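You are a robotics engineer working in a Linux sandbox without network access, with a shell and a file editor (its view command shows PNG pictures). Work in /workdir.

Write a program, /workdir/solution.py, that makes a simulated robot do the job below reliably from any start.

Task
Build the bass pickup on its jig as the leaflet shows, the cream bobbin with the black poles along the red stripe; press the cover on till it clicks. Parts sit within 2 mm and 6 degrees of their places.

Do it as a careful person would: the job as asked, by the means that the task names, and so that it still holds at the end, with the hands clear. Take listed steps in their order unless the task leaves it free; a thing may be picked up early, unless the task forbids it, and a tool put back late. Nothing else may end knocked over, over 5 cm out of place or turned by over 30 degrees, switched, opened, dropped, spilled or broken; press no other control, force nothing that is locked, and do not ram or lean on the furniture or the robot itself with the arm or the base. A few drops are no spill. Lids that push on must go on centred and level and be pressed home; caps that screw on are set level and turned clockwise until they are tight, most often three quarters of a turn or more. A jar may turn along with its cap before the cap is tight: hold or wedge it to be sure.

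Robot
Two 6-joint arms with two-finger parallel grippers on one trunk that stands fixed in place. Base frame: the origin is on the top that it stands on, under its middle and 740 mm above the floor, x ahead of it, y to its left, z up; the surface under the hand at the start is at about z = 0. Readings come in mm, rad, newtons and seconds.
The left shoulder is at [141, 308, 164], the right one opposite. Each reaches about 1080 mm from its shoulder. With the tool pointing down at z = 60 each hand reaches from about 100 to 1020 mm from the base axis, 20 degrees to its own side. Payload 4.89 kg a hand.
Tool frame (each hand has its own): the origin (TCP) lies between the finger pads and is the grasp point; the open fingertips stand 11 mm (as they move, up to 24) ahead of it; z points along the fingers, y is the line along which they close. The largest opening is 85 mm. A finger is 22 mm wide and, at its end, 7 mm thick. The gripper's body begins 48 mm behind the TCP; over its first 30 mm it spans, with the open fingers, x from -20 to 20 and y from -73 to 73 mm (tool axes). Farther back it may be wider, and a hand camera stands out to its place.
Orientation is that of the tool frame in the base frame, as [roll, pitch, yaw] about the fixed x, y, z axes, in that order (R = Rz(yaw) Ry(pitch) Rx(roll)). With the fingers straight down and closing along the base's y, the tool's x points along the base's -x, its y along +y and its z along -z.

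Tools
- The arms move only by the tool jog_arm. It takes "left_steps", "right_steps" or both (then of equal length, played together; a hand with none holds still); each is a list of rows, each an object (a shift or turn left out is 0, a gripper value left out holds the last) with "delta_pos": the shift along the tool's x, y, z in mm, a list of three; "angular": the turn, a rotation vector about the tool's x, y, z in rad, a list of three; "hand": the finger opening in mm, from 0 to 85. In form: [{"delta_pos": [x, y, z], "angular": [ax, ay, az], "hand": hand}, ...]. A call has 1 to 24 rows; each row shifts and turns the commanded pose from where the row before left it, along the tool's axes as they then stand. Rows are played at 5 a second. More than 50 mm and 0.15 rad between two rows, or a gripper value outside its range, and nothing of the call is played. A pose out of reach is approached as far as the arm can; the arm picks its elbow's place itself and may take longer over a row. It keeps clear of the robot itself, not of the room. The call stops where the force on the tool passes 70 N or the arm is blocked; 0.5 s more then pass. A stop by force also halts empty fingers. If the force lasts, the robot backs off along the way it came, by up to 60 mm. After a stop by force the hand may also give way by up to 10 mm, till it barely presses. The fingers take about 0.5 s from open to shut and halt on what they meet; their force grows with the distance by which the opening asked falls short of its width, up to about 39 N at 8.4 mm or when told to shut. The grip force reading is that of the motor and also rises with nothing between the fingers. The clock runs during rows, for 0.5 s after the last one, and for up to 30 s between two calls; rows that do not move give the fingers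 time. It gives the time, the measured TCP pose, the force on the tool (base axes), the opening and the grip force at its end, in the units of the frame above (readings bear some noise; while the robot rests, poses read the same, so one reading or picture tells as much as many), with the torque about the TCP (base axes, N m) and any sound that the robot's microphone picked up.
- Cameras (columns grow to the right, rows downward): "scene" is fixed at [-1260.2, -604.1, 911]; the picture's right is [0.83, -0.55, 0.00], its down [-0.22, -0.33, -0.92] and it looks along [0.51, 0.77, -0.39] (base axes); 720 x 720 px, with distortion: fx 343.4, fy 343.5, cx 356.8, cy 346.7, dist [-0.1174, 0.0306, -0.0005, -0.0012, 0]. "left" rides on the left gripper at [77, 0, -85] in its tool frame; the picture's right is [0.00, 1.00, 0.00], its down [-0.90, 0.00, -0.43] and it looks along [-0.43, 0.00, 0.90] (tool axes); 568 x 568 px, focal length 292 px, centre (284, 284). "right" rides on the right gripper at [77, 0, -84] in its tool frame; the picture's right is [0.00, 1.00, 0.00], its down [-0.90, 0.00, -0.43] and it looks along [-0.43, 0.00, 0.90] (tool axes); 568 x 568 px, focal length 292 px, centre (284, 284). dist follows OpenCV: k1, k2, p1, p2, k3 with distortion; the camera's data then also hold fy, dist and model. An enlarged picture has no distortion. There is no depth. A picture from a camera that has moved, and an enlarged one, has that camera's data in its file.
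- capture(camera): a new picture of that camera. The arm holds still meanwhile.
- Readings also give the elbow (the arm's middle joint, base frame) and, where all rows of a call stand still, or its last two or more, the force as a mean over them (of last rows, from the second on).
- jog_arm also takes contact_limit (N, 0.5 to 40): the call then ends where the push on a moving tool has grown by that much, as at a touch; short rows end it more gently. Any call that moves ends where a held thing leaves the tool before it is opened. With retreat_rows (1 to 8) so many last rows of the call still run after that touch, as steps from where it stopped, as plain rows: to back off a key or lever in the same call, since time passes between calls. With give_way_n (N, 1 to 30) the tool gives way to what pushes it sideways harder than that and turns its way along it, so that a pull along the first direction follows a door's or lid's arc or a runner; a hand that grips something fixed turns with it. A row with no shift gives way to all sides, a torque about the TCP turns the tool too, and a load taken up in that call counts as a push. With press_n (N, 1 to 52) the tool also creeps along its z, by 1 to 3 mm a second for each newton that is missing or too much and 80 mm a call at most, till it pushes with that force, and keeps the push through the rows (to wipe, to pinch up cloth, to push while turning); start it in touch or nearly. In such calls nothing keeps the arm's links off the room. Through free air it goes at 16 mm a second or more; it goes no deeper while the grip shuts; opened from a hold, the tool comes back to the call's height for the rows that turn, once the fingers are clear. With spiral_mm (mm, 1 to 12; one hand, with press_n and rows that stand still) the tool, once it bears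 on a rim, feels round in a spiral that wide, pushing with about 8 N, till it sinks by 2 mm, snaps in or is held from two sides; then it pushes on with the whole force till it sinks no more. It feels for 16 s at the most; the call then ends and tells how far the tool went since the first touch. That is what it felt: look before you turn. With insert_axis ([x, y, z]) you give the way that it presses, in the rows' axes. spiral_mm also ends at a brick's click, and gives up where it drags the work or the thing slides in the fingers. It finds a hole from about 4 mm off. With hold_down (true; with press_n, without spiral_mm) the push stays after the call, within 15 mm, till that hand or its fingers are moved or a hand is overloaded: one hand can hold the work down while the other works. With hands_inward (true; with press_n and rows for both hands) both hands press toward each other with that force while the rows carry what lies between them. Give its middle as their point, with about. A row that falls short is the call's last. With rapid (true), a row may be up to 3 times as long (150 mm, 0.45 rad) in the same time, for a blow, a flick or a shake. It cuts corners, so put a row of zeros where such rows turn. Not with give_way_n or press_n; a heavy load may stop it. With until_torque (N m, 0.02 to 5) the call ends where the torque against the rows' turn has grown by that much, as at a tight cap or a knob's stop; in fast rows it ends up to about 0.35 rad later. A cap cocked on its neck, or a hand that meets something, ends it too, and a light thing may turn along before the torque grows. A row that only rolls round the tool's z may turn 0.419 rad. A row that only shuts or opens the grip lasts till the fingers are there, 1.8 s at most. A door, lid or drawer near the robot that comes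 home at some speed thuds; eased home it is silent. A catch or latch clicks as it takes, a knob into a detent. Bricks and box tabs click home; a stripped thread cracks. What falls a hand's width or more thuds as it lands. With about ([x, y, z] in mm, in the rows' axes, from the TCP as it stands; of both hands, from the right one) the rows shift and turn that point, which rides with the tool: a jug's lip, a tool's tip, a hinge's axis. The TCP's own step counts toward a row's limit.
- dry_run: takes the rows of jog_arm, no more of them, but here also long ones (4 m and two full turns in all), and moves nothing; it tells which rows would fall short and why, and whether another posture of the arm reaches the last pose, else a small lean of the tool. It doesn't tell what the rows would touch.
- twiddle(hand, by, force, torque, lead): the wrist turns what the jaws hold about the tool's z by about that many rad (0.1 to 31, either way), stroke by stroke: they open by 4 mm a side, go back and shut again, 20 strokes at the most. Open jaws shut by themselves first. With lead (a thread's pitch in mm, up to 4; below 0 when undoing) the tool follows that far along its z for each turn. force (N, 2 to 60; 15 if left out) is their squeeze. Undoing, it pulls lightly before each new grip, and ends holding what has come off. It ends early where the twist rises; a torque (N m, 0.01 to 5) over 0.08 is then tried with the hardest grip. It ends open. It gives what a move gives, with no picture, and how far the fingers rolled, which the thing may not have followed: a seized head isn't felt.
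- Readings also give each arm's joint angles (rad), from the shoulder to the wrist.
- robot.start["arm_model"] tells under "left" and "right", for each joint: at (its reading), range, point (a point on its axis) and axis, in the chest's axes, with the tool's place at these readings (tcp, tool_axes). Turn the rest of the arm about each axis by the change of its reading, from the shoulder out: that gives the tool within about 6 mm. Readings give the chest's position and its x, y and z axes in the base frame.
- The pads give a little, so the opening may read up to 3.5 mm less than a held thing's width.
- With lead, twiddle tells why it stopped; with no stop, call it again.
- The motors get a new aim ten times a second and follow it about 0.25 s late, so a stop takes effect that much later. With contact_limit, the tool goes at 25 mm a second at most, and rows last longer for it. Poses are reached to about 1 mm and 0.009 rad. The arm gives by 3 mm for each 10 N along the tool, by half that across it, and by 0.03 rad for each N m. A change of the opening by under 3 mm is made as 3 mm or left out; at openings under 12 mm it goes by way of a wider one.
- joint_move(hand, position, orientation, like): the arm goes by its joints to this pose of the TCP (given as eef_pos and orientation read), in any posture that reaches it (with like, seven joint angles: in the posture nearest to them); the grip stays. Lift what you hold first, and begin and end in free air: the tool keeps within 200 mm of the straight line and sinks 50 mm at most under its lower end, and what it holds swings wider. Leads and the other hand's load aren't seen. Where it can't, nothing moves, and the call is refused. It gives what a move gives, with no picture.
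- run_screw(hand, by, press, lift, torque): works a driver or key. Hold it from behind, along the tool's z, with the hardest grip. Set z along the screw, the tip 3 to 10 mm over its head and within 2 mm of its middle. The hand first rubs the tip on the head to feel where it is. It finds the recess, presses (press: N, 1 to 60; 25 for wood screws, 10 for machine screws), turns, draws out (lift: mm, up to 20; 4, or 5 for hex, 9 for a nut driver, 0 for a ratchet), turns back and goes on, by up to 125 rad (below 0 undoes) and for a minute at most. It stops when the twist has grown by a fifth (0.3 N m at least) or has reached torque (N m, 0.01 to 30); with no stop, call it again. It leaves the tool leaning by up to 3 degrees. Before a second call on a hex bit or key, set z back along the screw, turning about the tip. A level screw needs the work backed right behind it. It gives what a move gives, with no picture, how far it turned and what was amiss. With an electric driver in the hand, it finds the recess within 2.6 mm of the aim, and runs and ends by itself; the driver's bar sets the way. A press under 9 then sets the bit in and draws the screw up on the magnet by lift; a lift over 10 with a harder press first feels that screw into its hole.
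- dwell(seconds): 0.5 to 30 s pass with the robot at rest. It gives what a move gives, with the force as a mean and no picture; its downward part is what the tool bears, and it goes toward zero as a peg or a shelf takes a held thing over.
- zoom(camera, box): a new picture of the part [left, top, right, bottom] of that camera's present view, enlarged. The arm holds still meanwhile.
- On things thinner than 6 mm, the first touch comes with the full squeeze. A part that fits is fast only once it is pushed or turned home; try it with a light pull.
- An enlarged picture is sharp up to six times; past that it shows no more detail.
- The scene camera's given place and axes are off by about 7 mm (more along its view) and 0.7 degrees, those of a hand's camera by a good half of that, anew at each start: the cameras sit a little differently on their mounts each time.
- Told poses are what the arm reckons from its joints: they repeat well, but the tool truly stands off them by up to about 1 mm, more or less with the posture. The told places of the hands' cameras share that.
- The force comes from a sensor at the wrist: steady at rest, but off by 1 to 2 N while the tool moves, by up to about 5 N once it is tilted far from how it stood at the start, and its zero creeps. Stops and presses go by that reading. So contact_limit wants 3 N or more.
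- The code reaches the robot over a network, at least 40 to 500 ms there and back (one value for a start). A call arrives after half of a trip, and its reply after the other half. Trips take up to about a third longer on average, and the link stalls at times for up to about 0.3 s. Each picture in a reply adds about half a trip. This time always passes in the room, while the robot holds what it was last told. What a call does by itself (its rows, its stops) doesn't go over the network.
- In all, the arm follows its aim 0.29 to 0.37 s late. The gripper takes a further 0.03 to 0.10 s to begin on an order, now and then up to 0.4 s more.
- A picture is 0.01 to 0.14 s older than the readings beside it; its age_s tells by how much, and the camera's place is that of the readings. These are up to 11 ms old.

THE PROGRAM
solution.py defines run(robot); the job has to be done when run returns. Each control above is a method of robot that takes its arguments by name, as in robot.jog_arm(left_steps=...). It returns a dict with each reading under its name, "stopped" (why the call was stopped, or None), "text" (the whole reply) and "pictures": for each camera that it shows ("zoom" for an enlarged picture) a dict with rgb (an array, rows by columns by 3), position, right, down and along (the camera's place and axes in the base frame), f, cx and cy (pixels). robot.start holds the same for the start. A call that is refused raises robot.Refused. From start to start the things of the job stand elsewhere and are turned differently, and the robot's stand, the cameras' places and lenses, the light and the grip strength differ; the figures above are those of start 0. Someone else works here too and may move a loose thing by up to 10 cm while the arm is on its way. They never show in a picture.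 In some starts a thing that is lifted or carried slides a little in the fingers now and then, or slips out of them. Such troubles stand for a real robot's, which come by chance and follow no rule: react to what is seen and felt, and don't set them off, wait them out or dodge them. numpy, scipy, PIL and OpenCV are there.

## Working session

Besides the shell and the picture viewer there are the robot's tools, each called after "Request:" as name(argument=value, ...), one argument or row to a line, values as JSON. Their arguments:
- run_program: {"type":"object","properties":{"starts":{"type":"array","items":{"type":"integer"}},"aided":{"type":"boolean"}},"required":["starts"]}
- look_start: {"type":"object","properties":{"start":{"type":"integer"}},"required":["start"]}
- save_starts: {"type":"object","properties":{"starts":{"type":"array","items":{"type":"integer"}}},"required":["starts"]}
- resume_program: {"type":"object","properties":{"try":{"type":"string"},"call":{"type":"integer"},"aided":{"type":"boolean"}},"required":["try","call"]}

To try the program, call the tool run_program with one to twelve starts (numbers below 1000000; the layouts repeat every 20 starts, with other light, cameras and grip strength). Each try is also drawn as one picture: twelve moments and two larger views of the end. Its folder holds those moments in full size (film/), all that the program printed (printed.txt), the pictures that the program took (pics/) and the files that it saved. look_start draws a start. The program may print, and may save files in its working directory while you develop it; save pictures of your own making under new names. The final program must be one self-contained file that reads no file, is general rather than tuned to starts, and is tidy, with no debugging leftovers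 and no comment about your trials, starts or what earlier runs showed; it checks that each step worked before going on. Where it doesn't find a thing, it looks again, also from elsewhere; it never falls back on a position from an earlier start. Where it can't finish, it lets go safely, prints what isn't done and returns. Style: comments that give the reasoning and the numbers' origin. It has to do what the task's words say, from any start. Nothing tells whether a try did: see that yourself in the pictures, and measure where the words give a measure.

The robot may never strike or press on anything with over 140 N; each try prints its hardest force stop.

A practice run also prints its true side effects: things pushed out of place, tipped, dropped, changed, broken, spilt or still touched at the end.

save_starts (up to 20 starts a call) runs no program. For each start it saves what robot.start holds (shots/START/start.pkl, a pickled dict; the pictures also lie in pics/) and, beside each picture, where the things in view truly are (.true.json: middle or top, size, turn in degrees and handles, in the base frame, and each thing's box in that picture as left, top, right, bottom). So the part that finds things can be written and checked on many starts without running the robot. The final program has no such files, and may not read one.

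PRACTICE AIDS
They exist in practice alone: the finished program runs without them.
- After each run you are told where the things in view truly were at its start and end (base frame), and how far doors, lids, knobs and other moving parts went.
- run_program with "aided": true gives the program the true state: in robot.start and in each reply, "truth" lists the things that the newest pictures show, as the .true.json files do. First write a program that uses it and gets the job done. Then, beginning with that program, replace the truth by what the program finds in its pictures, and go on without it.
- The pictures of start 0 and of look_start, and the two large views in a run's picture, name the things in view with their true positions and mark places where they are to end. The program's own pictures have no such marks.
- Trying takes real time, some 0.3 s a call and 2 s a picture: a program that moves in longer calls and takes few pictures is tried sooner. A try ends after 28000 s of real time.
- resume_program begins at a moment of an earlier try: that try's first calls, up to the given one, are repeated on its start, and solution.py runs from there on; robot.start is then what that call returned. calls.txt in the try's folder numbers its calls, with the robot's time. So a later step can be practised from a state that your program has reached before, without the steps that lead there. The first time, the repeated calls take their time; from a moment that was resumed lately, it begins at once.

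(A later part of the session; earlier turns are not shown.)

```bash
cd /workdir && sed -n 255,345p src/g_job.py; cat src/a_head.py src/e_arm.py src/f_grasps.py src/f_hold.py
```

```text
        thing.pose = pose
        thing.note_colour(view)
        return view

    def see_jig(self, view):
        """Follow the jig, and with it all that is built. False if it is not near its last place."""
        view = in_red(view.without([box for thing in self.built for box in thing.boxes()], 0.5))
        pose = refine([view], STRIPE_EDGES, self.jig, LEVEL, reach=3.0)
        seen = support(view, STRIPE_EDGES, pose, least=0.1) > 0.6
        print('   jig', six(pose)[[0, 1, 3]], '%.2f' % support(view, STRIPE_EDGES, pose, least=0.1))  #dev
        if seen:
            self.move_jig(pose)
        return seen

    def see_built(self, view, thing):
        """Renew the pose of a flat part of the pickup, if it shows. Gives the share of its edges that do."""
        later = self.built[self.built.index(thing) + 1:]
        view = view.without([box for other in later for box in other.boxes()], 0.5)
        pose = refine([view], thing.kind.edges, thing.pose, 0.3 * LEVEL, reach=1.0)
        share = support(view, thing.kind.edges, pose, least=0.2)
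        print('   built', thing.kind.name, '%.2f' % share, six(self.jig.inverse() @ pose)[[0, 1, 3]])  #dev
        if share > 0.6:
            thing.pose = Pose.of(*pose.p[:2], thing.pose.p[2], pose.yaw)
        return share

    def seat(self, step):
        hosts = [self.built[index].pose for index in step.hosts] or [self.jig]
        yaw = self.jig.yaw + np.mean([wrap(host.yaw - self.jig.yaw) for host in hosts])
        return Pose.of(*np.mean([host.p for host in hosts], axis=0), yaw) @ step.place

    # ---- picking up and setting aside

    def feasible(self, arm, grasp, pose, obstacles):
        hand = pose @ grasp.hand
        return (has_room(arm, [hand @ Pose.of(z=z) for z in (0, 25, HOVER)], grasp.opening, obstacles)
                and has_room(arm, [hand], grasp.width, obstacles))

    def plan_grasp(self, thing, depth):
        """The best (arm, grasp) that has room and is within reach."""
        options = []
        for grasp in grasps_of(thing, thing.pose, depth):
            hand = thing.pose @ grasp.hand
            for arm in self.arms:
                wound = arm.winding(hand)
                across = max(0, -arm.sign * hand.p[1] - 120) / 20
                failed = sum(arm is other and np.linalg.norm(hand.p - old.p) < 15 and abs(wrap(hand.yaw - old.yaw)) < 0.6
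                             for other, old in self.failed)
                if wound < 2.8:
                    options.append((grasp.cost + 0.3 * wound + across + 4 * (arm is not self.active) + 10 * failed, arm, grasp))
        obstacles = self.obstacles(but=thing)
        for _, arm, grasp in sorted(options, key=lambda option: option[0]):
            hand = thing.pose @ grasp.hand
            if self.feasible(arm, grasp, thing.pose, obstacles) and arm.reaches(
                    Pose([*hand.p[:2], TRAVEL + 50], hand.R), hand @ Pose.of(z=HOVER), hand):
                if self.go(arm, hand @ Pose.of(z=HOVER), grasp.opening):
                    print('grasp', arm.side, six(hand), grasp.cost)  #dev
                    return arm, grasp
        # It, or what seems to be in the way, may have been moved since.
        for other in [other for other in self.loose if np.linalg.norm(other.pose.p - thing.pose.p) < 80]:
            self.forget(other)
        self.last_seen = thing.pose.p
        raise Setback('there is no room to take the %s' % thing.kind.name)

    def pick(self, thing, step):
        for _ in range(3):
            before = thing.pose
            arm, grasp = self.plan_grasp(thing, step.depth)
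            self.see_again(arm, thing)
            if thing.light not in (step.light, None):
                raise Setback('this %s has the other colour' % thing.kind.name)
            change = before.inverse() @ thing.pose
            if np.linalg.norm(change.p) < 6 and change.tilt < 0.3 and self.feasible(
                    arm, grasp, thing.pose, self.obstacles(but=thing)):
                break
        else:
            raise Setback('the %s does not stay put' % thing.kind.name)
        self.failed.append((arm, thing.pose @ grasp.hand))      # until the fingers have it
        arm.move(thing.pose @ grasp.hand @ Pose.of(z=22))
        before = thing.pose
        view = self.see_again(arm, thing)
        if (before.inverse() @ thing.pose).tilt > 0.3 or thing.light not in (step.light, None):
            raise Setback('the %s is not as it looked from afar' % thing.kind.name)
        hand = thing.pose @ grasp.hand
        if thing.kind is COIL:
            thing.pose = thing.pose @ Pose.of(yaw=math.pi * (copper_end(view, thing.pose) > 0))
        arm.move(hand @ Pose.of(z=14))
        # A touch on the way down means that something is under a finger; in the last 2 mm it is the ground.
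        if arm.feel(hand, limit=4, step=3) and (hand.inverse() @ arm.pose).p[2] > 2:
            self.forget(thing)
            raise Setback('something is in the way of the fingers')
        error = (hand.inverse() @ arm.pose).p[2]
"""Build a bass pickup on its jig, in the leaflet's order.

    1. baseplate onto the jig's two pins
    2. both bobbins into its pockets, the cream one along the red stripe
    3. silver poles into the black bobbin, then black poles into the cream one
    4. cover on top, pressed till it clicks

Things are found by matching the edges of their known shapes in the pictures of
the hand cameras, which are first calibrated on the jig. Each part is looked at
again just before it is gripped, once more in the fingers, and when it is in
place; whatever is not where it should be is searched for anew.

Lengths are in mm, angles in rad, forces in N. Every frame, the hand's too, is
upright when its angles are zero: x ahead, y to the left, z up.
"""
import contextlib
import copy
import math

import cv2
import numpy as np
from scipy.optimize import least_squares
from scipy.spatial.transform import Rotation

# The workpieces, as measured in enlarged pictures. A part's frame lies in the
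# middle of its underside, with x along its length.
TRAY = (89.5, 49.3, 9.0)        # baseplate without its ears
WALL, FLOOR = 2.0, 3.0
EAR_SPAN, EAR_WIDTH = 120.0, 16.0
EAR_HOLE = 4.8
BOBBIN = (85.0, 21.0, 13.0)
BOBBIN_HOLE = 9.7
COVER = (90.2, 49.8, 9.4)
COVER_HOLE = 10.6
POLE_RADIUS, POLE_LENGTH, POLE_CHAMFER = 4.75, 17.0, 0.7
HOLES = (-28.5, -9.5, 9.5, 28.5)    # along a bobbin
ROW = 11.8                      # a bobbin's distance from the pickup's middle

# The fixture. The jig's frame lies in the middle of its top, with x along the
# line of the pins and y away from the red stripe.
JIG = (139.0, 78.0)
JIG_TOP = 29.0                  # above the table
PIN_X, PIN_RADIUS, PIN_HEIGHT = 52.5, 2.0, 8.0
STRIPE = (120.0, 7.0)
STRIPE_Y, STRIPE_Z = -34.0, 0.4
BOARD_TOP = 9.0


# -------------------------------------------------------------------- arms

TOOL_AXES = np.diag([-1.0, 1.0, -1.0])      # the robot's tool frame in the upright hand frame
SHOULDER_OFFSET = 135.0                     # the arm's plane passes its base this far aside


class Unfinished(Exception):
    """The job cannot be carried on."""


class Setback(Exception):
    """Something is not as expected, and the step has to be begun again."""


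class Arm:
    """One arm with its gripper and camera."""

    def __init__(self, robot, side):
        self.robot, self.side = robot, side
        self.sign = 1 if side == 'left' else -1
        self.base = np.array(robot.start['arm_model'][side]['point'][0][:2])
        self.reading = robot.start
        self.sounds = []
        self.bias = np.zeros(3)         # from the tool's readings to the places that the camera gives
        self.correction = np.zeros(6)   # from the camera's told pose to its true one
        # Rows count from the commanded pose, which the robot does not tell, so it is tracked here.
        self.aim = self.state(self.pose)
        self.lens = robot.start['pictures'][side]
        self.mount = self.pose.inverse() @ told_pose(self.lens)

    @property
    def pose(self):
        R = Rotation.from_euler('xyz', self.reading[self.side + '_orientation']).as_matrix()
        return Pose(self.reading[self.side + '_eef_pos'] + self.bias, R @ TOOL_AXES)

    @property
    def aimed(self):
        return Pose.of(*self.aim)

    @property
    def opening(self):
        return self.reading[self.side + '_opening']

    @property
    def force(self):
        return np.array(self.reading[self.side + '_force'])

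    def heading(self, point):
        """The hand's yaw at this point with the last joint in the middle of its range."""
        x, y = point[:2] - self.base
        return math.atan2(y, x) + self.sign * math.asin(min(1.0, SHOULDER_OFFSET / math.hypot(x, y)))

    def winding(self, hand):
        """How far the last joint is from there."""
        return abs(wrap(hand.yaw - self.heading(hand.p)))

    def boxes(self):
        """Its foot and the shoulder's housing, which swings round with the first joint."""
        frame = Pose.of(*self.base, 0, -self.sign * self.reading[self.side + '_joint angles'][0])
        return [*round_block(frame, 76, 0, 100), Box(frame, (-58, self.sign * 60, 110), (58, -self.sign * 205, 220))]

    def wrist(self, hand):
        """The middles of the three housings behind the hand; the figures are the arm model's."""
        centre = hand @ [0, 0, 242]
        heading = self.heading(centre)
        left = np.array([-math.sin(heading), math.cos(heading), 0])
        inner = centre - 100 * unit(np.cross(left, hand.R[:, 2]))
        return np.array([centre, inner, inner + self.sign * 127 * left])

    def state(self, pose):
        """[x, y, z, yaw, pitch, roll], with the yaw that the wrist can wind to."""
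        yaw, pitch, roll = Rotation.from_matrix(pose.R).as_euler('ZYX')
        middle = self.heading(pose.p)
        return np.array([*pose.p, middle + wrap(yaw - middle), pitch, roll])

    def path(self, goals, step, turn=0.14):
        """Rows that lead through the goals, and the state after each row."""
        rows, states = [], [self.aim]
        for goal in goals:
            start, change = states[-1], self.state(goal) - states[-1]
            count = math.ceil(max(np.linalg.norm(change[:3]) / step, np.abs(change[3:]).sum() / turn, 1))
            for i in range(1, count + 1):
                states.append(start + change * i / count)
                move = Pose.of(*states[-2]).inverse() @ Pose.of(*states[-1])
                rows.append({'delta_pos': (TOOL_AXES @ move.p).tolist(),
                             'angular': (TOOL_AXES @ Rotation.from_matrix(move.R).as_rotvec()).tolist()})
        return rows, states[1:]

    def reaches(self, *goals):
        rows, _ = self.path(goals, step=300, turn=0.8)
        reply = self.robot.dry_run(**{self.side + '_steps': rows})
        return 'fall short' not in reply['text']

    def play(self, rows, **options):
        self.reading = self.robot.jog_arm(**{self.side + '_steps': rows}, **options)
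        self.sounds += [line for line in self.reading['text'].splitlines() if line.startswith('heard')]
        if 'out of reach' in self.reading['text']:
            self.aim = self.state(self.pose)
            raise Setback('the %s arm did not reach its goal' % self.side)
        return self.reading['stopped']

    def follow(self, goals, step=45.0, opening=None, **options):
        """Go through the goals in straight lines. Tells whether that was played to its end."""
        rows, states = self.path(goals, step)
        if opening is not None:
            rows[0]['hand'] = float(opening)
        rows += [{}, {}]    # the arm comes to rest, and the force is given as a mean
        for first in range(0, len(rows), 24):
            if self.play(rows[first:first + 24], **options):
                self.aim = self.state(self.pose)
                return False
        self.aim = states[-1]
        return True

    def move(self, *goals, step=45.0, opening=None):
        """A move through free air."""
        played = self.follow(goals, step, opening)
        off = self.state(self.pose) - self.aim
        print('      move', off[:3], np.degrees(off[3:]), self.reading['stopped'] or '')  #dev
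        if not played:
            raise Setback(self.reading['stopped'])
        # The joints stop on a grid, up to 1.5 mm and 0.012 rad from the aim. What is common to several
        # moves is an error in the tracked aim, so a part is taken over each time; all of it if it is large.
        self.aim = self.aim + off * (1.0 if np.linalg.norm(off[:3]) > 4 or np.abs(off[3:]).max() > 0.03 else 0.35)

    def feel(self, goal, limit=3.0, step=0.7):
        """Go straight toward a goal until something is touched. Tells whether it was."""
        start, line = self.aim, self.state(goal) - self.aim
        if self.follow([goal], step, contact_limit=limit):
            return False
        self.aim = start + line * ((self.pose.p - start[:3]) @ line[:3]) / (line[:3] @ line[:3])
        return True

    def press(self, force, rubs=()):
        """Press along the fingers, and meanwhile rub through these offsets (x, y) in the hand's frame."""
        start = self.aimed
        rows, _ = self.path([start @ Pose.of(x, y) for x, y in rubs], step=2)
        rows = [{}] * 2 + rows + [{}] * 2
        for first in range(0, len(rows), 24):
            self.play(rows[first:first + 24], press_n=force)
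        self.aim = self.state(self.pose @ Pose.of(z=-0.3 * force))      # the arm gives 0.3 mm for each N

    def grip(self, opening):
        self.play([{'hand': float(opening)}])
        return self.opening

    def view_of(self, picture):
        view = View(picture, self.correction)
        view.hand = view.told @ self.mount.inverse()    # steadier than the tool's own reading
        return view.without(finger_boxes(view.hand, self.opening))

    def zoom(self, across, down, share):
        """An enlarged picture; its middle and its size are given as shares of the whole one."""
        size = len(self.lens['rgb'])
        edge = int(size * np.clip(share, 1 / 6, 1))     # past six times there is no more detail
        left, top = (int(np.clip(at * size - edge / 2, 0, size - edge)) for at in (across, down))
        return self.view_of(self.robot.zoom(camera=self.side, box=[left, top, left + edge, top + edge])['pictures']['zoom'])

    def look(self, point=None, width=None):
        """A picture: all of it, or enlarged to so many mm around a point."""
        if point is None:
            return self.view_of(self.robot.capture(camera=self.side)['pictures'][self.side])
        x, y, z = (self.pose @ self.mount).nudged(self.correction).inverse() @ point
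        f, cx, cy = (self.lens[key] / len(self.lens['rgb']) for key in ('f', 'cx', 'cy'))
        # Off the picture's middle a thing is drawn longer.
        return self.zoom(cx + f * x / z, cy + f * y / z, f * width * math.hypot(x, y, z) / z ** 2)


# ------------------------------------------------------------------ grasps

def hand_points(opening):
    """Points all over the gripper, in its frame, and the room that each should have."""
    hand, points, room = Pose.of(), [], []
    # The pads go right down beside things; farther up the model is rougher.
    parts = [(box, (0.7, 2.0, 3.0, 5.0)[i % 4], (3, 5, 10, 14)[i % 4])
             for i, box in enumerate(finger_boxes(hand, opening))]
    parts += [(box, 6.0, 20) for box in (*round_block(hand, 42, 72, 260),         # body and wrist
                                         Box(hand, (-98, -20, 64), (-40, 20, 125)))]    # camera and its stalk
    for box, needed, spacing in parts:
        points.append(box.lattice(np.ceil(2 * box.half / spacing).astype(int) + 1))
        room.append(np.full(len(points[-1]), needed))
    return np.vstack(points), np.concatenate(room)


def has_room(arm, hands, opening, obstacles):
    """Whether the gripper and the wrist are clear of the obstacles at all these poses of the hand."""
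    points, room = hand_points(opening)
    points = np.vstack([np.vstack([hand @ points, arm.wrist(hand)]) for hand in hands])
    room = np.tile(np.append(room, [70.0] * 3), len(hands))
    for box in obstacles:
        low = points[:, 2] - room < box.top
        if (box.distance(points[low]) < room[low]).any():
            return False
    return True


class Grasp:
    """A way to take a thing: the hand's pose in its frame, and how wide to open.
    The cost says how much less it is liked than the plainest one."""

    def __init__(self, tips, width, gap, cost):
        self.hand = tips @ Pose.of(z=fingertip(width))
        self.width, self.opening, self.cost = width, width + 2 * gap, cost


STEEP = math.radians(65)    # at this pitch the gripper's body still clears the ground by 13 mm
TURNS = np.arange(16) * math.pi / 8


def flat_grasps(kind, depth, gap):
    for along in (0, -8, 8, -16, 16, -24, 24):
        for deep in {depth, min(depth, 3.7)}:
            for yaw in (0, math.pi):
                yield Grasp(Pose.of(along, 0, kind.top - deep, yaw), kind.size[1], gap, abs(along) / 4 + 3 * (depth - deep))


def standing_grasps(depth, gap):
    # Near the mast or its own foot the hand has to lean. The pole is then taken
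    # near the pads' lower corner, which leaves as much of it free as upright.
    for lean in (0, 0.26, -0.26, 0.44, -0.44, 0.6, -0.6):
        for yaw in TURNS:
            for deep in (depth, depth - 1.5):
                tips = Pose.of(z=POLE.top - deep + 1.5 * abs(lean), yaw=yaw, pitch=lean) @ Pose.of(x=-6 * np.sign(lean))
                yield Grasp(tips, 2 * POLE_RADIUS, gap, (10 + 10 * abs(lean)) * (lean != 0) + 2 * (depth - deep))


def steep_grasps(pose, gap):
    """A lying pole is taken by one end in the pads' lower corner, with the hand nearly flat.
    A quarter turn later it stands, and its foot is 2.7 mm lower than the other corner."""
    for axis in (pose.R[:, 2], -pose.R[:, 2]):
        level = pose.inverse() @ Pose.of(*pose.p, math.atan2(axis[1], axis[0]))
        corner = level @ Pose.of(POLE.top - 5, 0, 1.1 - POLE_RADIUS, pitch=STEEP)
        yield Grasp(corner @ Pose.of(x=-11), 2 * POLE_RADIUS, gap, 0)


def lying_grasps(pose, gap):
    """From above, across the pole or from end to end: good for carrying it to where there is more room."""
    axis = pose.R[:, 2]
    for quarter in range(4):
        level = pose.inverse() @ Pose.of(*pose.p, math.atan2(axis[1], axis[0]) + quarter * math.pi / 2)
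        for lean in (0, 0.26, -0.26, 0.44, -0.44, 0.6, -0.6):
            # A leaning pad has its lower corner at the pole; an upright one may keep aside from a wall.
            for aside in [-11 * np.sign(lean)] if lean else (0, -7, 7):
                if abs(lean) < 0.3 or quarter % 2 == 0:
                    tips = level @ Pose.of(z=1.2 - POLE_RADIUS, pitch=lean) @ Pose.of(x=aside)
                    yield Grasp(tips, POLE.size[2 * (quarter % 2)], gap,
                                15 + 4 * (quarter % 2) + 15 * abs(lean) + abs(aside) / 4)


def grasps_of(thing, pose, depth):
    """All grasps worth trying on a thing at this pose."""
    for gap, tight in ((5.0, 0), (3.0, 2)):
        if thing.kind is not POLE:
            grasps = flat_grasps(thing.kind, depth, gap)
        elif pose.tilt < 0.8:
            grasps = standing_grasps(depth, gap)
        else:
            grasps = [*steep_grasps(pose, gap), *lying_grasps(pose, gap)]
        for grasp in grasps:
            grasp.cost += tight
            yield grasp


class Hold:
    """A thing in the fingers, which have just shut on it."""

    def __init__(self, arm, thing):
        self.arm, self.thing, self.width = arm, thing, arm.opening
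        self.inside = arm.pose.inverse() @ thing.pose   # its pose in the hand's frame
        self.inside.p[1] = 0.0                          # the fingers draw it to their middle
        if thing.kind is POLE:
            # A pole has no front, so its frame is turned to suit the hand.
            x, y, z = self.inside.R[:, 2] * math.copysign(1, self.inside.R[2, 2])
            self.inside.R = (Pose.of(roll=math.pi / 2) if abs(y) > 0.7 else Pose.of(pitch=math.atan2(x, z))).R

    @property
    def pose(self):
        return self.arm.pose @ self.inside

    @property
    def kept(self):
        return abs(self.arm.opening - self.width) < 3

    @property
    def reach(self):
        """How far it hangs below the TCP when the hand is upright."""
        return -min(box.lattice((2, 2, 2))[:, 2].min() for box in self.thing.boxes(self.inside))

    def hand_for(self, pose):
        return pose @ self.inside.inverse()

    def check(self):
        if not self.kept:
            raise Setback('the %s slipped out' % self.thing.kind.name)

    def see(self, view):
        """Renew the thing's pose in the hand. Between flat pads it can slide and nod, but hardly turn otherwise."""
        edges, before = self.thing.kind.edges, view.hand @ self.inside
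        # A pole is too small to show its distance; that is left to the touch.
        sink = 0.2 if self.thing.kind is POLE else 1.0

        def fitted(guess, sink=sink, nod=0.04):
            pose = refine([view], edges, guess, [2, 1, sink, 0.005, nod, 0.01], reach=1.5)
            return support(view, edges, pose), pose

        score, pose = fitted(before)
        change = before.inverse() @ pose
        if self.thing.kind is not POLE and abs(change.p[2]) < 1.5 and change.tilt < 0.02:
            # The picture tells the distance to 1 % only. Unless it has slid, the grasp tells it better.
            score, pose = fitted(before, 0.03, 0.001)
        if score < 0.8:     # it may have slid by more than the fit reaches
            slid = [view.hand @ Pose(self.inside.p - [0, 0, drop], Pose.of(pitch=nod).R @ self.inside.R)
                    for drop in (0, 2.5) for nod in np.arange(-3, 4) * 0.08]
            rough = sorted((matches(view, edges, guess, 8, cell=0.5)[0] for guess in slid), key=lambda found: -found[0])
            other = max((fitted(guess) for _, guess in rough[:3]), key=lambda found: found[0])
            score, pose = other if other[0] > score + 0.08 else (score, pose)
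        print('   held %.2f' % score, six(view.hand.inverse() @ pose), 'was', six(self.inside)[[0, 2, 4]])  #dev
        if score > 0.5:
            self.inside = view.hand.inverse() @ pose
        return score > 0.5

    def felt(self, lower):
        """The touch says that it hangs so much lower than was thought: farther along the line of sight, then."""
        sight = self.inside.p - self.arm.mount.p
        self.inside = self.inside.shifted(sight * lower / -sight[2])
```

```bash
cd /workdir && cat src/b_geometry.py src/c_vision.py src/d_bench.py
```

```text
# ---------------------------------------------------------------- geometry

def wrap(angle, period=2 * math.pi):
    """The equal angle that lies nearest to zero."""
    return (angle + period / 2) % period - period / 2


def unit(vectors):
    return vectors / np.linalg.norm(vectors, axis=-1, keepdims=True)


class Pose:
    """A frame: its origin p and its axes, the columns of R."""

    def __init__(self, p, R):
        self.p, self.R = np.array(p, float), R

    @classmethod
    def of(cls, x=0.0, y=0.0, z=0.0, yaw=0.0, pitch=0.0, roll=0.0):
        return cls([x, y, z], Rotation.from_euler('ZYX', [yaw, pitch, roll]).as_matrix())

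    def __matmul__(self, other):
        """Another frame, or points, given in this frame's axes."""
        if isinstance(other, Pose):
            return Pose(self.p + self.R @ other.p, self.R @ other.R)
        return self.p + np.asarray(other, float) @ self.R.T

    def inverse(self):
        return Pose(-self.p @ self.R, self.R.T)

    def shifted(self, offset):
        """Shifted along the base's axes."""
        return Pose(self.p + offset, self.R)

    def nudged(self, six):
        """Shifted along and turned about its own axes."""
        return self @ Pose(six[:3], Rotation.from_rotvec(six[3:6]).as_matrix())

    @property
    def yaw(self):
        return math.atan2(self.R[1, 0], self.R[0, 0])

    @property
    def tilt(self):
        return math.acos(min(1.0, self.R[2, 2]))


# An edge is an array of rows [point, tangent]. Outlines run anticlockwise and
# holes clockwise, so the material always lies to the left of the tangent.

def segment(a, b, spacing=2.0):
    a, b = np.array(a, float), np.array(b, float)
    count = max(2, int(np.linalg.norm(b - a) / spacing))
    along = (np.arange(count)[:, None] + 1) / (count + 1)
    return np.hstack([a + (b - a) * along, np.tile(unit(b - a), (count, 1))])


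def arc(x, y, z, radius, count, start=0.0, sweep=2 * math.pi):
    angle = start + sweep * (np.arange(count) + 0.5) / count
    cos, sin, way = np.cos(angle), np.sin(angle), np.sign(sweep)
    return np.stack([x + radius * cos, y + radius * sin, np.full(count, z),
                     -way * sin, way * cos, np.zeros(count)], axis=1)


def hole(x, y, z, diameter, count=16):
    return arc(x, y, z, diameter / 2, count, sweep=-2 * math.pi)


def rectangle(x, y, z, length, width, spacing=2.0):
    """A negative width makes it run clockwise."""
    corners = [(x + i * length / 2, y + j * width / 2, z)
               for i, j in ((-1, -1), (1, -1), (1, 1), (-1, 1))]
    return np.vstack([segment(corners[i - 1], corners[i], spacing) for i in range(4)])


def bobbin_edges():
    length, width, top = BOBBIN
    x, r = (length - width) / 2, width / 2
    return np.vstack([segment((-x, -r, top), (x, -r, top), 3), segment((x, r, top), (-x, r, top), 3),
                      arc(x, 0, top, r, 12, -math.pi / 2, math.pi),
                      arc(-x, 0, top, r, 12, math.pi / 2, math.pi)]
                     + [hole(at, 0, top, BOBBIN_HOLE) for at in HOLES])


def cover_edges():
    length, width, top = COVER
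    return np.vstack([rectangle(0, 0, top, length, width, 3)]
                     + [hole(x, y, top, COVER_HOLE, 12) for x in HOLES for y in (-ROW, ROW)])


def baseplate_edges():
    length, width, top = TRAY
    edges = [rectangle(0, 0, top, length, width, 3)]
    for side in (-1, 1):
        edges.append(rectangle(0, side * ROW, top, length - 2 * WALL, 1.5 * WALL - width / 2, 4))
        root, end, y = side * (length / 2 + 4), side * EAR_SPAN / 2, side * EAR_WIDTH / 2
        corners = [(root, -y, FLOOR), (end, -y, FLOOR), (end, y, FLOOR), (root, y, FLOOR)]
        edges += [segment(a, b, 1.5) for a, b in zip(corners, corners[1:])]
        edges.append(hole(side * PIN_X, 0, FLOOR, EAR_HOLE))
    return np.vstack(edges)


def pole_edges(eye):
    """What an eye at this place in the pole's frame sees of it. The frame lies
    in the pole's middle, with z along its axis."""
    up = math.copysign(1, eye[2])
    face, rim = up * POLE_LENGTH / 2, up * (POLE_LENGTH / 2 - POLE_CHAMFER)
    bearing, aside = math.atan2(eye[1], eye[0]), math.hypot(eye[0], eye[1])
    slant = math.atan2(aside, abs(eye[2] - face))
    edges = [arc(0, 0, rim, POLE_RADIUS, 12, bearing - math.pi / 2, math.pi)]
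    if slant < 0.8:     # the far half of a 45 degree chamfer is still in sight
        edges.append(arc(0, 0, rim, POLE_RADIUS, 12, bearing + math.pi / 2, math.pi))
    else:               # and from here on, the chamfer at the other end
        edges.append(arc(0, 0, -face, POLE_RADIUS - POLE_CHAMFER, 10, bearing - 1.2, 2.4))
    if slant < 1.45:
        edges.append(arc(0, 0, face, POLE_RADIUS - POLE_CHAMFER, 20))
    else:
        edges.append(arc(0, 0, face, POLE_RADIUS - POLE_CHAMFER, 10, bearing - 1.2, 2.4))
    if slant > 0.15:    # the side shows
        half = math.acos(POLE_RADIUS / aside)
        for way in (-1, 1):
            x, y = (POLE_RADIUS * f(bearing + way * half) for f in (math.cos, math.sin))
            edges.append(segment((x, y, way * -rim), (x, y, way * rim), 1 / math.sin(slant)))
        edges.append(arc(0, 0, -rim, POLE_RADIUS, 12, bearing - half, 2 * half))
    return np.vstack(edges)


def seen_from(shape, pose, eye):
    """Points and tangents, in the base frame, of a shape: its edges, or a
    function that gives them for the place of the eye."""
    edges = shape(pose.inverse() @ eye) if callable(shape) else shape
    return pose @ edges[:, :3], edges[:, 3:] @ pose.R.T


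class Box:
    """A block, given by two corners in some frame."""

    def __init__(self, frame, low, high):
        self.pose = frame @ Pose.of(*np.add(low, high) / 2)
        self.half = np.abs(np.subtract(high, low)) / 2
        self.top = self.pose.p[2] + np.abs(self.pose.R[2]) @ self.half

    def lattice(self, counts, grown=0.0):
        axes = [np.linspace(-half, half, count) for half, count in zip(self.half + grown, counts)]
        return self.pose @ np.stack(np.meshgrid(*axes), axis=-1).reshape(-1, 3)

    def sides(self):
        """Its four upright faces, as thin blocks."""
        x, y, z = self.half
        return [Box(self.pose, (i * x, j * y, -z), (-j * x, i * y, z)) for i in (-1, 1) for j in (-1, 1)]

    def distance(self, points):
        """How far each point is outside the block; below zero inside it."""
        beyond = np.abs(self.pose.inverse() @ points) - self.half
        return np.linalg.norm(np.maximum(beyond, 0), axis=-1) + np.minimum(beyond.max(axis=-1), 0)


def round_block(frame, radius, bottom, top):
    """An upright cylinder, as the four boxes that make up an octagon."""
    return [Box(frame @ Pose.of(yaw=turn), (-radius, -0.414 * radius, bottom), (radius, 0.414 * radius, top))
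            for turn in np.arange(4) * math.pi / 4]


def fingertip(opening):
    """How far the fingertips stand ahead of the TCP. They swing on 57 mm links:
    11 mm ahead when open, as the data sheet says, and 24.6 by touch when nearly shut."""
    return 11.0 + 57.15 * (math.sqrt(1 - (opening / 114.3 - 0.094) ** 2) - 0.759)


def finger_boxes(hand, opening):
    """The pads, the fingers behind them, their links and the palm."""
    inner, tip = opening / 2, -fingertip(opening)
    boxes = []
    for side in (-1, 1):
        boxes += [Box(hand, (-11, side * inner, tip), (11, side * (inner + 7.5), tip + 7)),
                  Box(hand, (-11, side * inner, tip + 7), (11, side * (inner + 14), tip + 41)),
                  Box(hand, (-19, side * inner, tip + 41), (19, side * (inner / 2 + 42), 48)),
                  Box(hand, (-20, 0, 48), (20, side * 73, 80))]
    return boxes


STRIPE_EDGES = rectangle(0, STRIPE_Y, STRIPE_Z, *STRIPE)
BASEPLATE_EDGES, BOBBIN_EDGES, COVER_EDGES = baseplate_edges(), bobbin_edges(), cover_edges()


# ------------------------------------------------------------------ vision

def sample(image, pixels):
    pixels = pixels.astype(np.float32)
    return cv2.remap(image, pixels[..., 0], pixels[..., 1], cv2.INTER_LINEAR,
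                     borderMode=cv2.BORDER_REPLICATE)


def told_pose(picture):
    axes = np.array([picture['right'], picture['down'], picture['along']]).T
    return Pose(picture['position'], Rotation.from_matrix(axes).as_matrix())


class View:
    """A hand camera's picture, with the pose that it was taken from."""

    def __init__(self, picture, correction):
        self.rgb = np.asarray(picture['rgb'], np.float32)
        # On a log scale an edge is as strong in a shadow as in the light; the
        # 30 keeps the grain of black things from being blown up.
        self.tone = np.log(cv2.GaussianBlur(self.rgb, (0, 0), 1.0) + 30)
        self.f = picture['f']
        self.centre = np.array([picture['cx'], picture['cy']]) - 0.5
        self.told = told_pose(picture)
        self.camera = self.told.nudged(correction)
        self.open = np.zeros(self.rgb.shape[:2], np.uint8)    # 1 where the picture is to be used
        self.open[3:-3, 3:-3] = 1

    def without(self, boxes, grown=1.0):
        """The same view, blind where these blocks show in it."""
        other = copy.copy(self)
        other.open = self.open.copy()
        for box in boxes:
            points = box.lattice((5, 5, 5), grown)
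            points = points[(points - self.camera.p) @ self.camera.R[:, 2] > 15]
            if len(points):
                cv2.fillConvexPoly(other.open, cv2.convexHull(np.rint(self.project(points)).astype(np.int32)), 0)
        return other

    def project(self, points):
        local = (points - self.camera.p) @ self.camera.R
        return self.centre + self.f * local[..., :2] / np.maximum(local[..., 2:], 1e-6)

    def on_plane(self, pixels, z):
        """The points at height z that these pixels show."""
        flat = (np.asarray(pixels, float) - self.centre) / self.f
        rays = np.concatenate([flat, np.ones_like(flat[..., :1])], axis=-1) @ self.camera.R.T
        return self.camera.p + rays * (z - self.camera.p[2]) / rays[..., 2:]

    def pixel_size(self, point):
        return float(np.linalg.norm(point - self.camera.p)) / self.f

    def shows(self, points):
        column, row = np.moveaxis(np.clip(np.rint(self.project(points)), 0, len(self.open) - 1), -1, 0)
        return self.open[row.astype(int), column.astype(int)] > 0

    def from_above(self, centre, half, cell):
        """The level square around a point, redrawn in cells as seen from straight
        above. Gives the tones and the cells' places; rows follow x, columns y."""
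        steps = np.arange(-half, half + 1) * cell
        grid = centre + np.stack(np.meshgrid(steps, steps, [0.0], indexing='ij'), axis=-1)[:, :, 0]
        blur = 0.5 * cell / self.pixel_size(centre)
        tone = cv2.GaussianBlur(self.tone, (0, 0), blur) if blur > 0.7 else self.tone
        return sample(tone, self.project(grid)), grid


def edge_directions(tone):
    """The direction of the colour edge at each cell, as the cosine and sine of
    twice its angle, so that dark on light equals light on dark. The length
    runs from 0 on plain ground to 1 at a strong edge."""
    tone = cv2.GaussianBlur(tone, (0, 0), 0.7)
    along_x, along_y = np.gradient(tone, axis=(0, 1))
    xx, yy, xy = ((a * b).sum(axis=-1) for a, b in
                  ((along_x, along_x), (along_y, along_y), (along_x, along_y)))
    # A step in tone of 0.025 a cell is just clear of grain and wood figure, but shadows
    # reach that too; a quarter of the length is kept for edges that are much stronger.
    weight = 0.75 / (xx + yy + 0.025 ** 2) + 0.25 / (xx + yy + 0.2 ** 2)
    return np.dstack([yy - xx, -2 * xy]) * weight[..., None]


def matches(view, shape, pose, radius, turns=(0.0,), cell=1.0, allowed=None, count=1, apart=12.0):
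    """Slide a shape over its level, up to radius either way, turned by each of the
    turns. Gives the best few (score, pose); the score is 1 if all edges show as they
    should. allowed tells for an array of places whether the shape may lie there."""
    eye, stencils = view.camera.p, []
    level = seen_from(shape, pose, eye)[0][:, 2].max()
    anchor = np.array([*pose.p[:2], level])
    for turn in turns:
        turned = Pose(pose.p, Pose.of(yaw=turn).R @ pose.R)
        points, tangents = seen_from(shape, turned, eye)
        flat = view.on_plane(view.project(points), level)
        ahead = view.on_plane(view.project(points + 0.1 * tangents), level) - flat
        stencils.append((turned.R, (flat - anchor)[:, :2] / cell, 2 * np.arctan2(ahead[:, 1], ahead[:, 0])))
    size = int(max(np.abs(offsets).max() for _, offsets, _ in stencils)) + 2
    tone, grid = view.from_above(anchor, int(radius / cell) + size, cell)
    field = (edge_directions(tone) * view.shows(grid)[..., None]).astype(np.float32)
    places = grid[size:-size, size:-size] - anchor + pose.p
    maps = []
    for _, offsets, angles in stencils:
        stencil = np.zeros((2 * size + 1, 2 * size + 1, 2), np.float32)
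        rows, columns = np.rint(offsets + size).astype(int).T
        np.add.at(stencil, (rows, columns), np.stack([np.cos(angles), np.sin(angles)], axis=1))
        maps.append(cv2.matchTemplate(field, stencil, cv2.TM_CCORR) / len(angles))
    scores, best_turn = np.max(maps, axis=0), np.argmax(maps, axis=0)
    if allowed is not None:
        scores[~allowed(places)] = -1
    found = []
    for _ in range(count):
        at = np.unravel_index(scores.argmax(), scores.shape)
        found.append((float(scores[at]), Pose(places[at], stencils[best_turn[at]][0])))
        scores[np.linalg.norm(places - places[at], axis=-1) < apart] = -1
    return found


def slopes(view, points, tangents, reach):
    """How fast the tone changes along a line across each expected edge point, so many pixels
    either way. Gives the points' pixels, the lines' directions, the steps along them and the slopes."""
    pixels = view.project(points)
    along = unit(view.project(points + 0.1 * tangents) - pixels)
    across = along[:, ::-1] * [-1, 1]
    steps = np.arange(-reach - 1, reach + 1.01, 0.5)
    lines = pixels[:, None] + steps[:, None] * across[:, None]
    profile = sum(sample(view.tone, lines + side * along[:, None]) for side in (-1.5, 0, 1.5)) / 3
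    return pixels, across, steps[1:-1], np.linalg.norm(profile[:, 2:] - profile[:, :-2], axis=-1)


def trace(view, points, tangents, reach):
    """Search across each expected edge point for the real edge. Gives where
    it is, its normal, and whether there is a clear one."""
    pixels, across, steps, slope = slopes(view, points, tangents, reach)
    before, here, after = slope[:, :-2], slope[:, 1:-1], slope[:, 2:]
    # Of several edges, a near one is preferred to a somewhat stronger far one.
    merit = here * ((here >= before) & (here >= after)) / (1 + 2 * (steps[1:-1] / reach) ** 2)
    at = np.arange(len(points)), merit.argmax(axis=1)
    curve = np.minimum(before[at] - 2 * here[at] + after[at], -1e-9)
    offset = steps[1:-1][at[1]] + 0.25 * np.clip((before[at] - after[at]) / curve, -1, 1)
    return pixels + across * offset[:, None], across, merit[at] > 0.012


LEVEL = np.array([3, 3, 0.05, 0.001, 0.001, 0.05])      # the spread of what can only slide and turn


def refine(views, shape, guess, spread, reach=2.0):
    """The pose at which a shape's edges best lie on those in the views. spread
    is how far the guess may be off, along and about its own axes; reach, in mm,
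    is how far the first search for the edges goes."""
    state = np.zeros(7)
    # Blur makes bright things look larger; the seventh unknown is that growth, in pixels.
    spread = np.append(spread, 0.5)
    for narrowing in (1.0, 0.6, 0.35, 0.2):
        pose, traced = guess.nudged(state * spread), []
        for view in views:
            points, tangents = seen_from(shape, pose, view.camera.p)
            pixels = max(2.0, narrowing * reach / view.pixel_size(pose.p))
            found, across, clear = trace(view, points, tangents, pixels)
            clear &= view.shows(points)
            traced.append((view, pose.inverse() @ points[clear], found[clear], across[clear],
                           max(0.5, pixels / 4)))

        def misfit(trial):
            moved = guess.nudged(trial * spread)
            errors = [(((view.project(moved @ points) - found) * across).sum(axis=1)
                       + trial[6] * spread[6]) / scale for view, points, found, across, scale in traced]
            # Cauchy's loss, for the edges alone: a wrong edge soon stops pulling.
            errors = np.concatenate(errors)
            return np.concatenate([np.sign(errors) * np.sqrt(np.log1p(errors ** 2)), trial])

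        state = least_squares(misfit, state, method='lm', max_nfev=80).x
    return guess.nudged(state * spread)


def support(view, shape, pose, slack=0.35, least=0.3):
    """The share of a shape's visible edge that has a picture's edge within slack mm."""
    points, tangents = seen_from(shape, pose, view.camera.p)
    seen = view.shows(points)
    if seen.mean() < least:
        return 0.0
    pixels = max(1.0, slack / view.pixel_size(pose.p))
    found, _, clear = trace(view, points[seen], tangents[seen], 2 * pixels)
    return float((clear & (np.linalg.norm(found - view.project(points[seen]), axis=1) < pixels)).mean())


def crispness(view, shape, pose):
    """The share of a shape's edge that shows as a sharp one; that of a shadow is some mm wide."""
    points, tangents = seen_from(shape, pose, view.camera.p)
    _, _, steps, slope = slopes(view, points, tangents, 7)
    peak = slope[:, np.abs(steps) <= 2].max(axis=1)
    return float(((peak > 0.02) & (peak > 4 * np.percentile(slope, 25, axis=1)) & view.shows(points)).mean())


# --------------------------------------------------------------- the bench

class Bench:
    """All that stands fixed: the parts board with the jig, the leaflet and the mast.
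    The figures are those of the board, measured from its jig."""

    BOARD = ((-230, -115), (230, 175))
    LEVELS = (0.0, BOARD_TOP, 17.0, JIG_TOP)    # table, board, holders and rests, jig
    LEAFLET_FOOT = 188.0        # it leans away from there, 265 high over 193

    def __init__(self, jig):
        self.frame = Pose.of(*jig.p[:2], 0, jig.yaw)
        (x0, y0), (x1, y1) = self.BOARD

        def block(low, high):
            return Box(self.frame, low, high)

        self.board = block((x0, y0, -50), (x1, y1, BOARD_TOP))
        self.table = Box(Pose.of(), (-2000, -2000, -100), (2000, 2000, 0))
        self.rim = block((x0 + 1.5, y0 + 1.5, 0), (x1 - 1.5, y1 - 1.5, BOARD_TOP)).sides()
        self.holders = [block((side * 112.5, -72.5, BOARD_TOP), (side * 192.5, 7.5, 17)) for side in (-1, 1)]
        self.rests = [block((x - 4, 73, BOARD_TOP), (x + 4, 137, 17)) for x in (-179, -131)]
        slope = self.frame @ Pose.of(y=self.LEAFLET_FOOT, roll=math.atan2(265, 193))
        self.leaflet = Box(slope, (-245, 0, -150), (245, 330, 0))
        self.mast = [*round_block(Pose.of(), 58, 0, 45), *round_block(Pose.of(), 42, 0, 95),
                     Box(Pose.of(), (-70, -28, 90), (78, 28, 106)), Box(Pose.of(), (-30, -22, 100), (35, 22, 900))]
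        self.put_jig(jig)

    def put_jig(self, pose):
        """The jig stands loose on the board."""
        self.jig = Box(pose, (-JIG[0] / 2, -JIG[1] / 2, BOARD_TOP - JIG_TOP), (JIG[0] / 2, JIG[1] / 2, 0))
        self.fixtures = [self.jig, *self.holders, *self.rests, self.leaflet, *self.mast]
        # What of them has edges like a pole's: all but the bare tops, on which one may have been dropped.
        self.clutter = [*self.rests, self.leaflet, *self.mast, *self.jig.sides(),
                        Box(pose, (-STRIPE[0] / 2, STRIPE_Y - STRIPE[1] / 2, 0), (STRIPE[0] / 2, STRIPE_Y + STRIPE[1] / 2, 0)),
                        *(Box(pose, (x - 2, -2, 0), (x + 2, 2, PIN_HEIGHT)) for x in (-PIN_X, PIN_X))]
        for holder in self.holders:
            self.clutter += holder.sides() + [Box(holder.pose, (x - 5, y - 5, 3), (x + 5, y + 5, 4))
                                              for x in (-22, 22) for y in (-22, 22)]

    def ground(self, point):
        """The height that something at this place would rest on."""
        return max(box.top for box in (self.table, self.board, self.jig, *self.holders)
                   if box.distance(np.array([*point[:2], box.top - 1])) < 0)
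```

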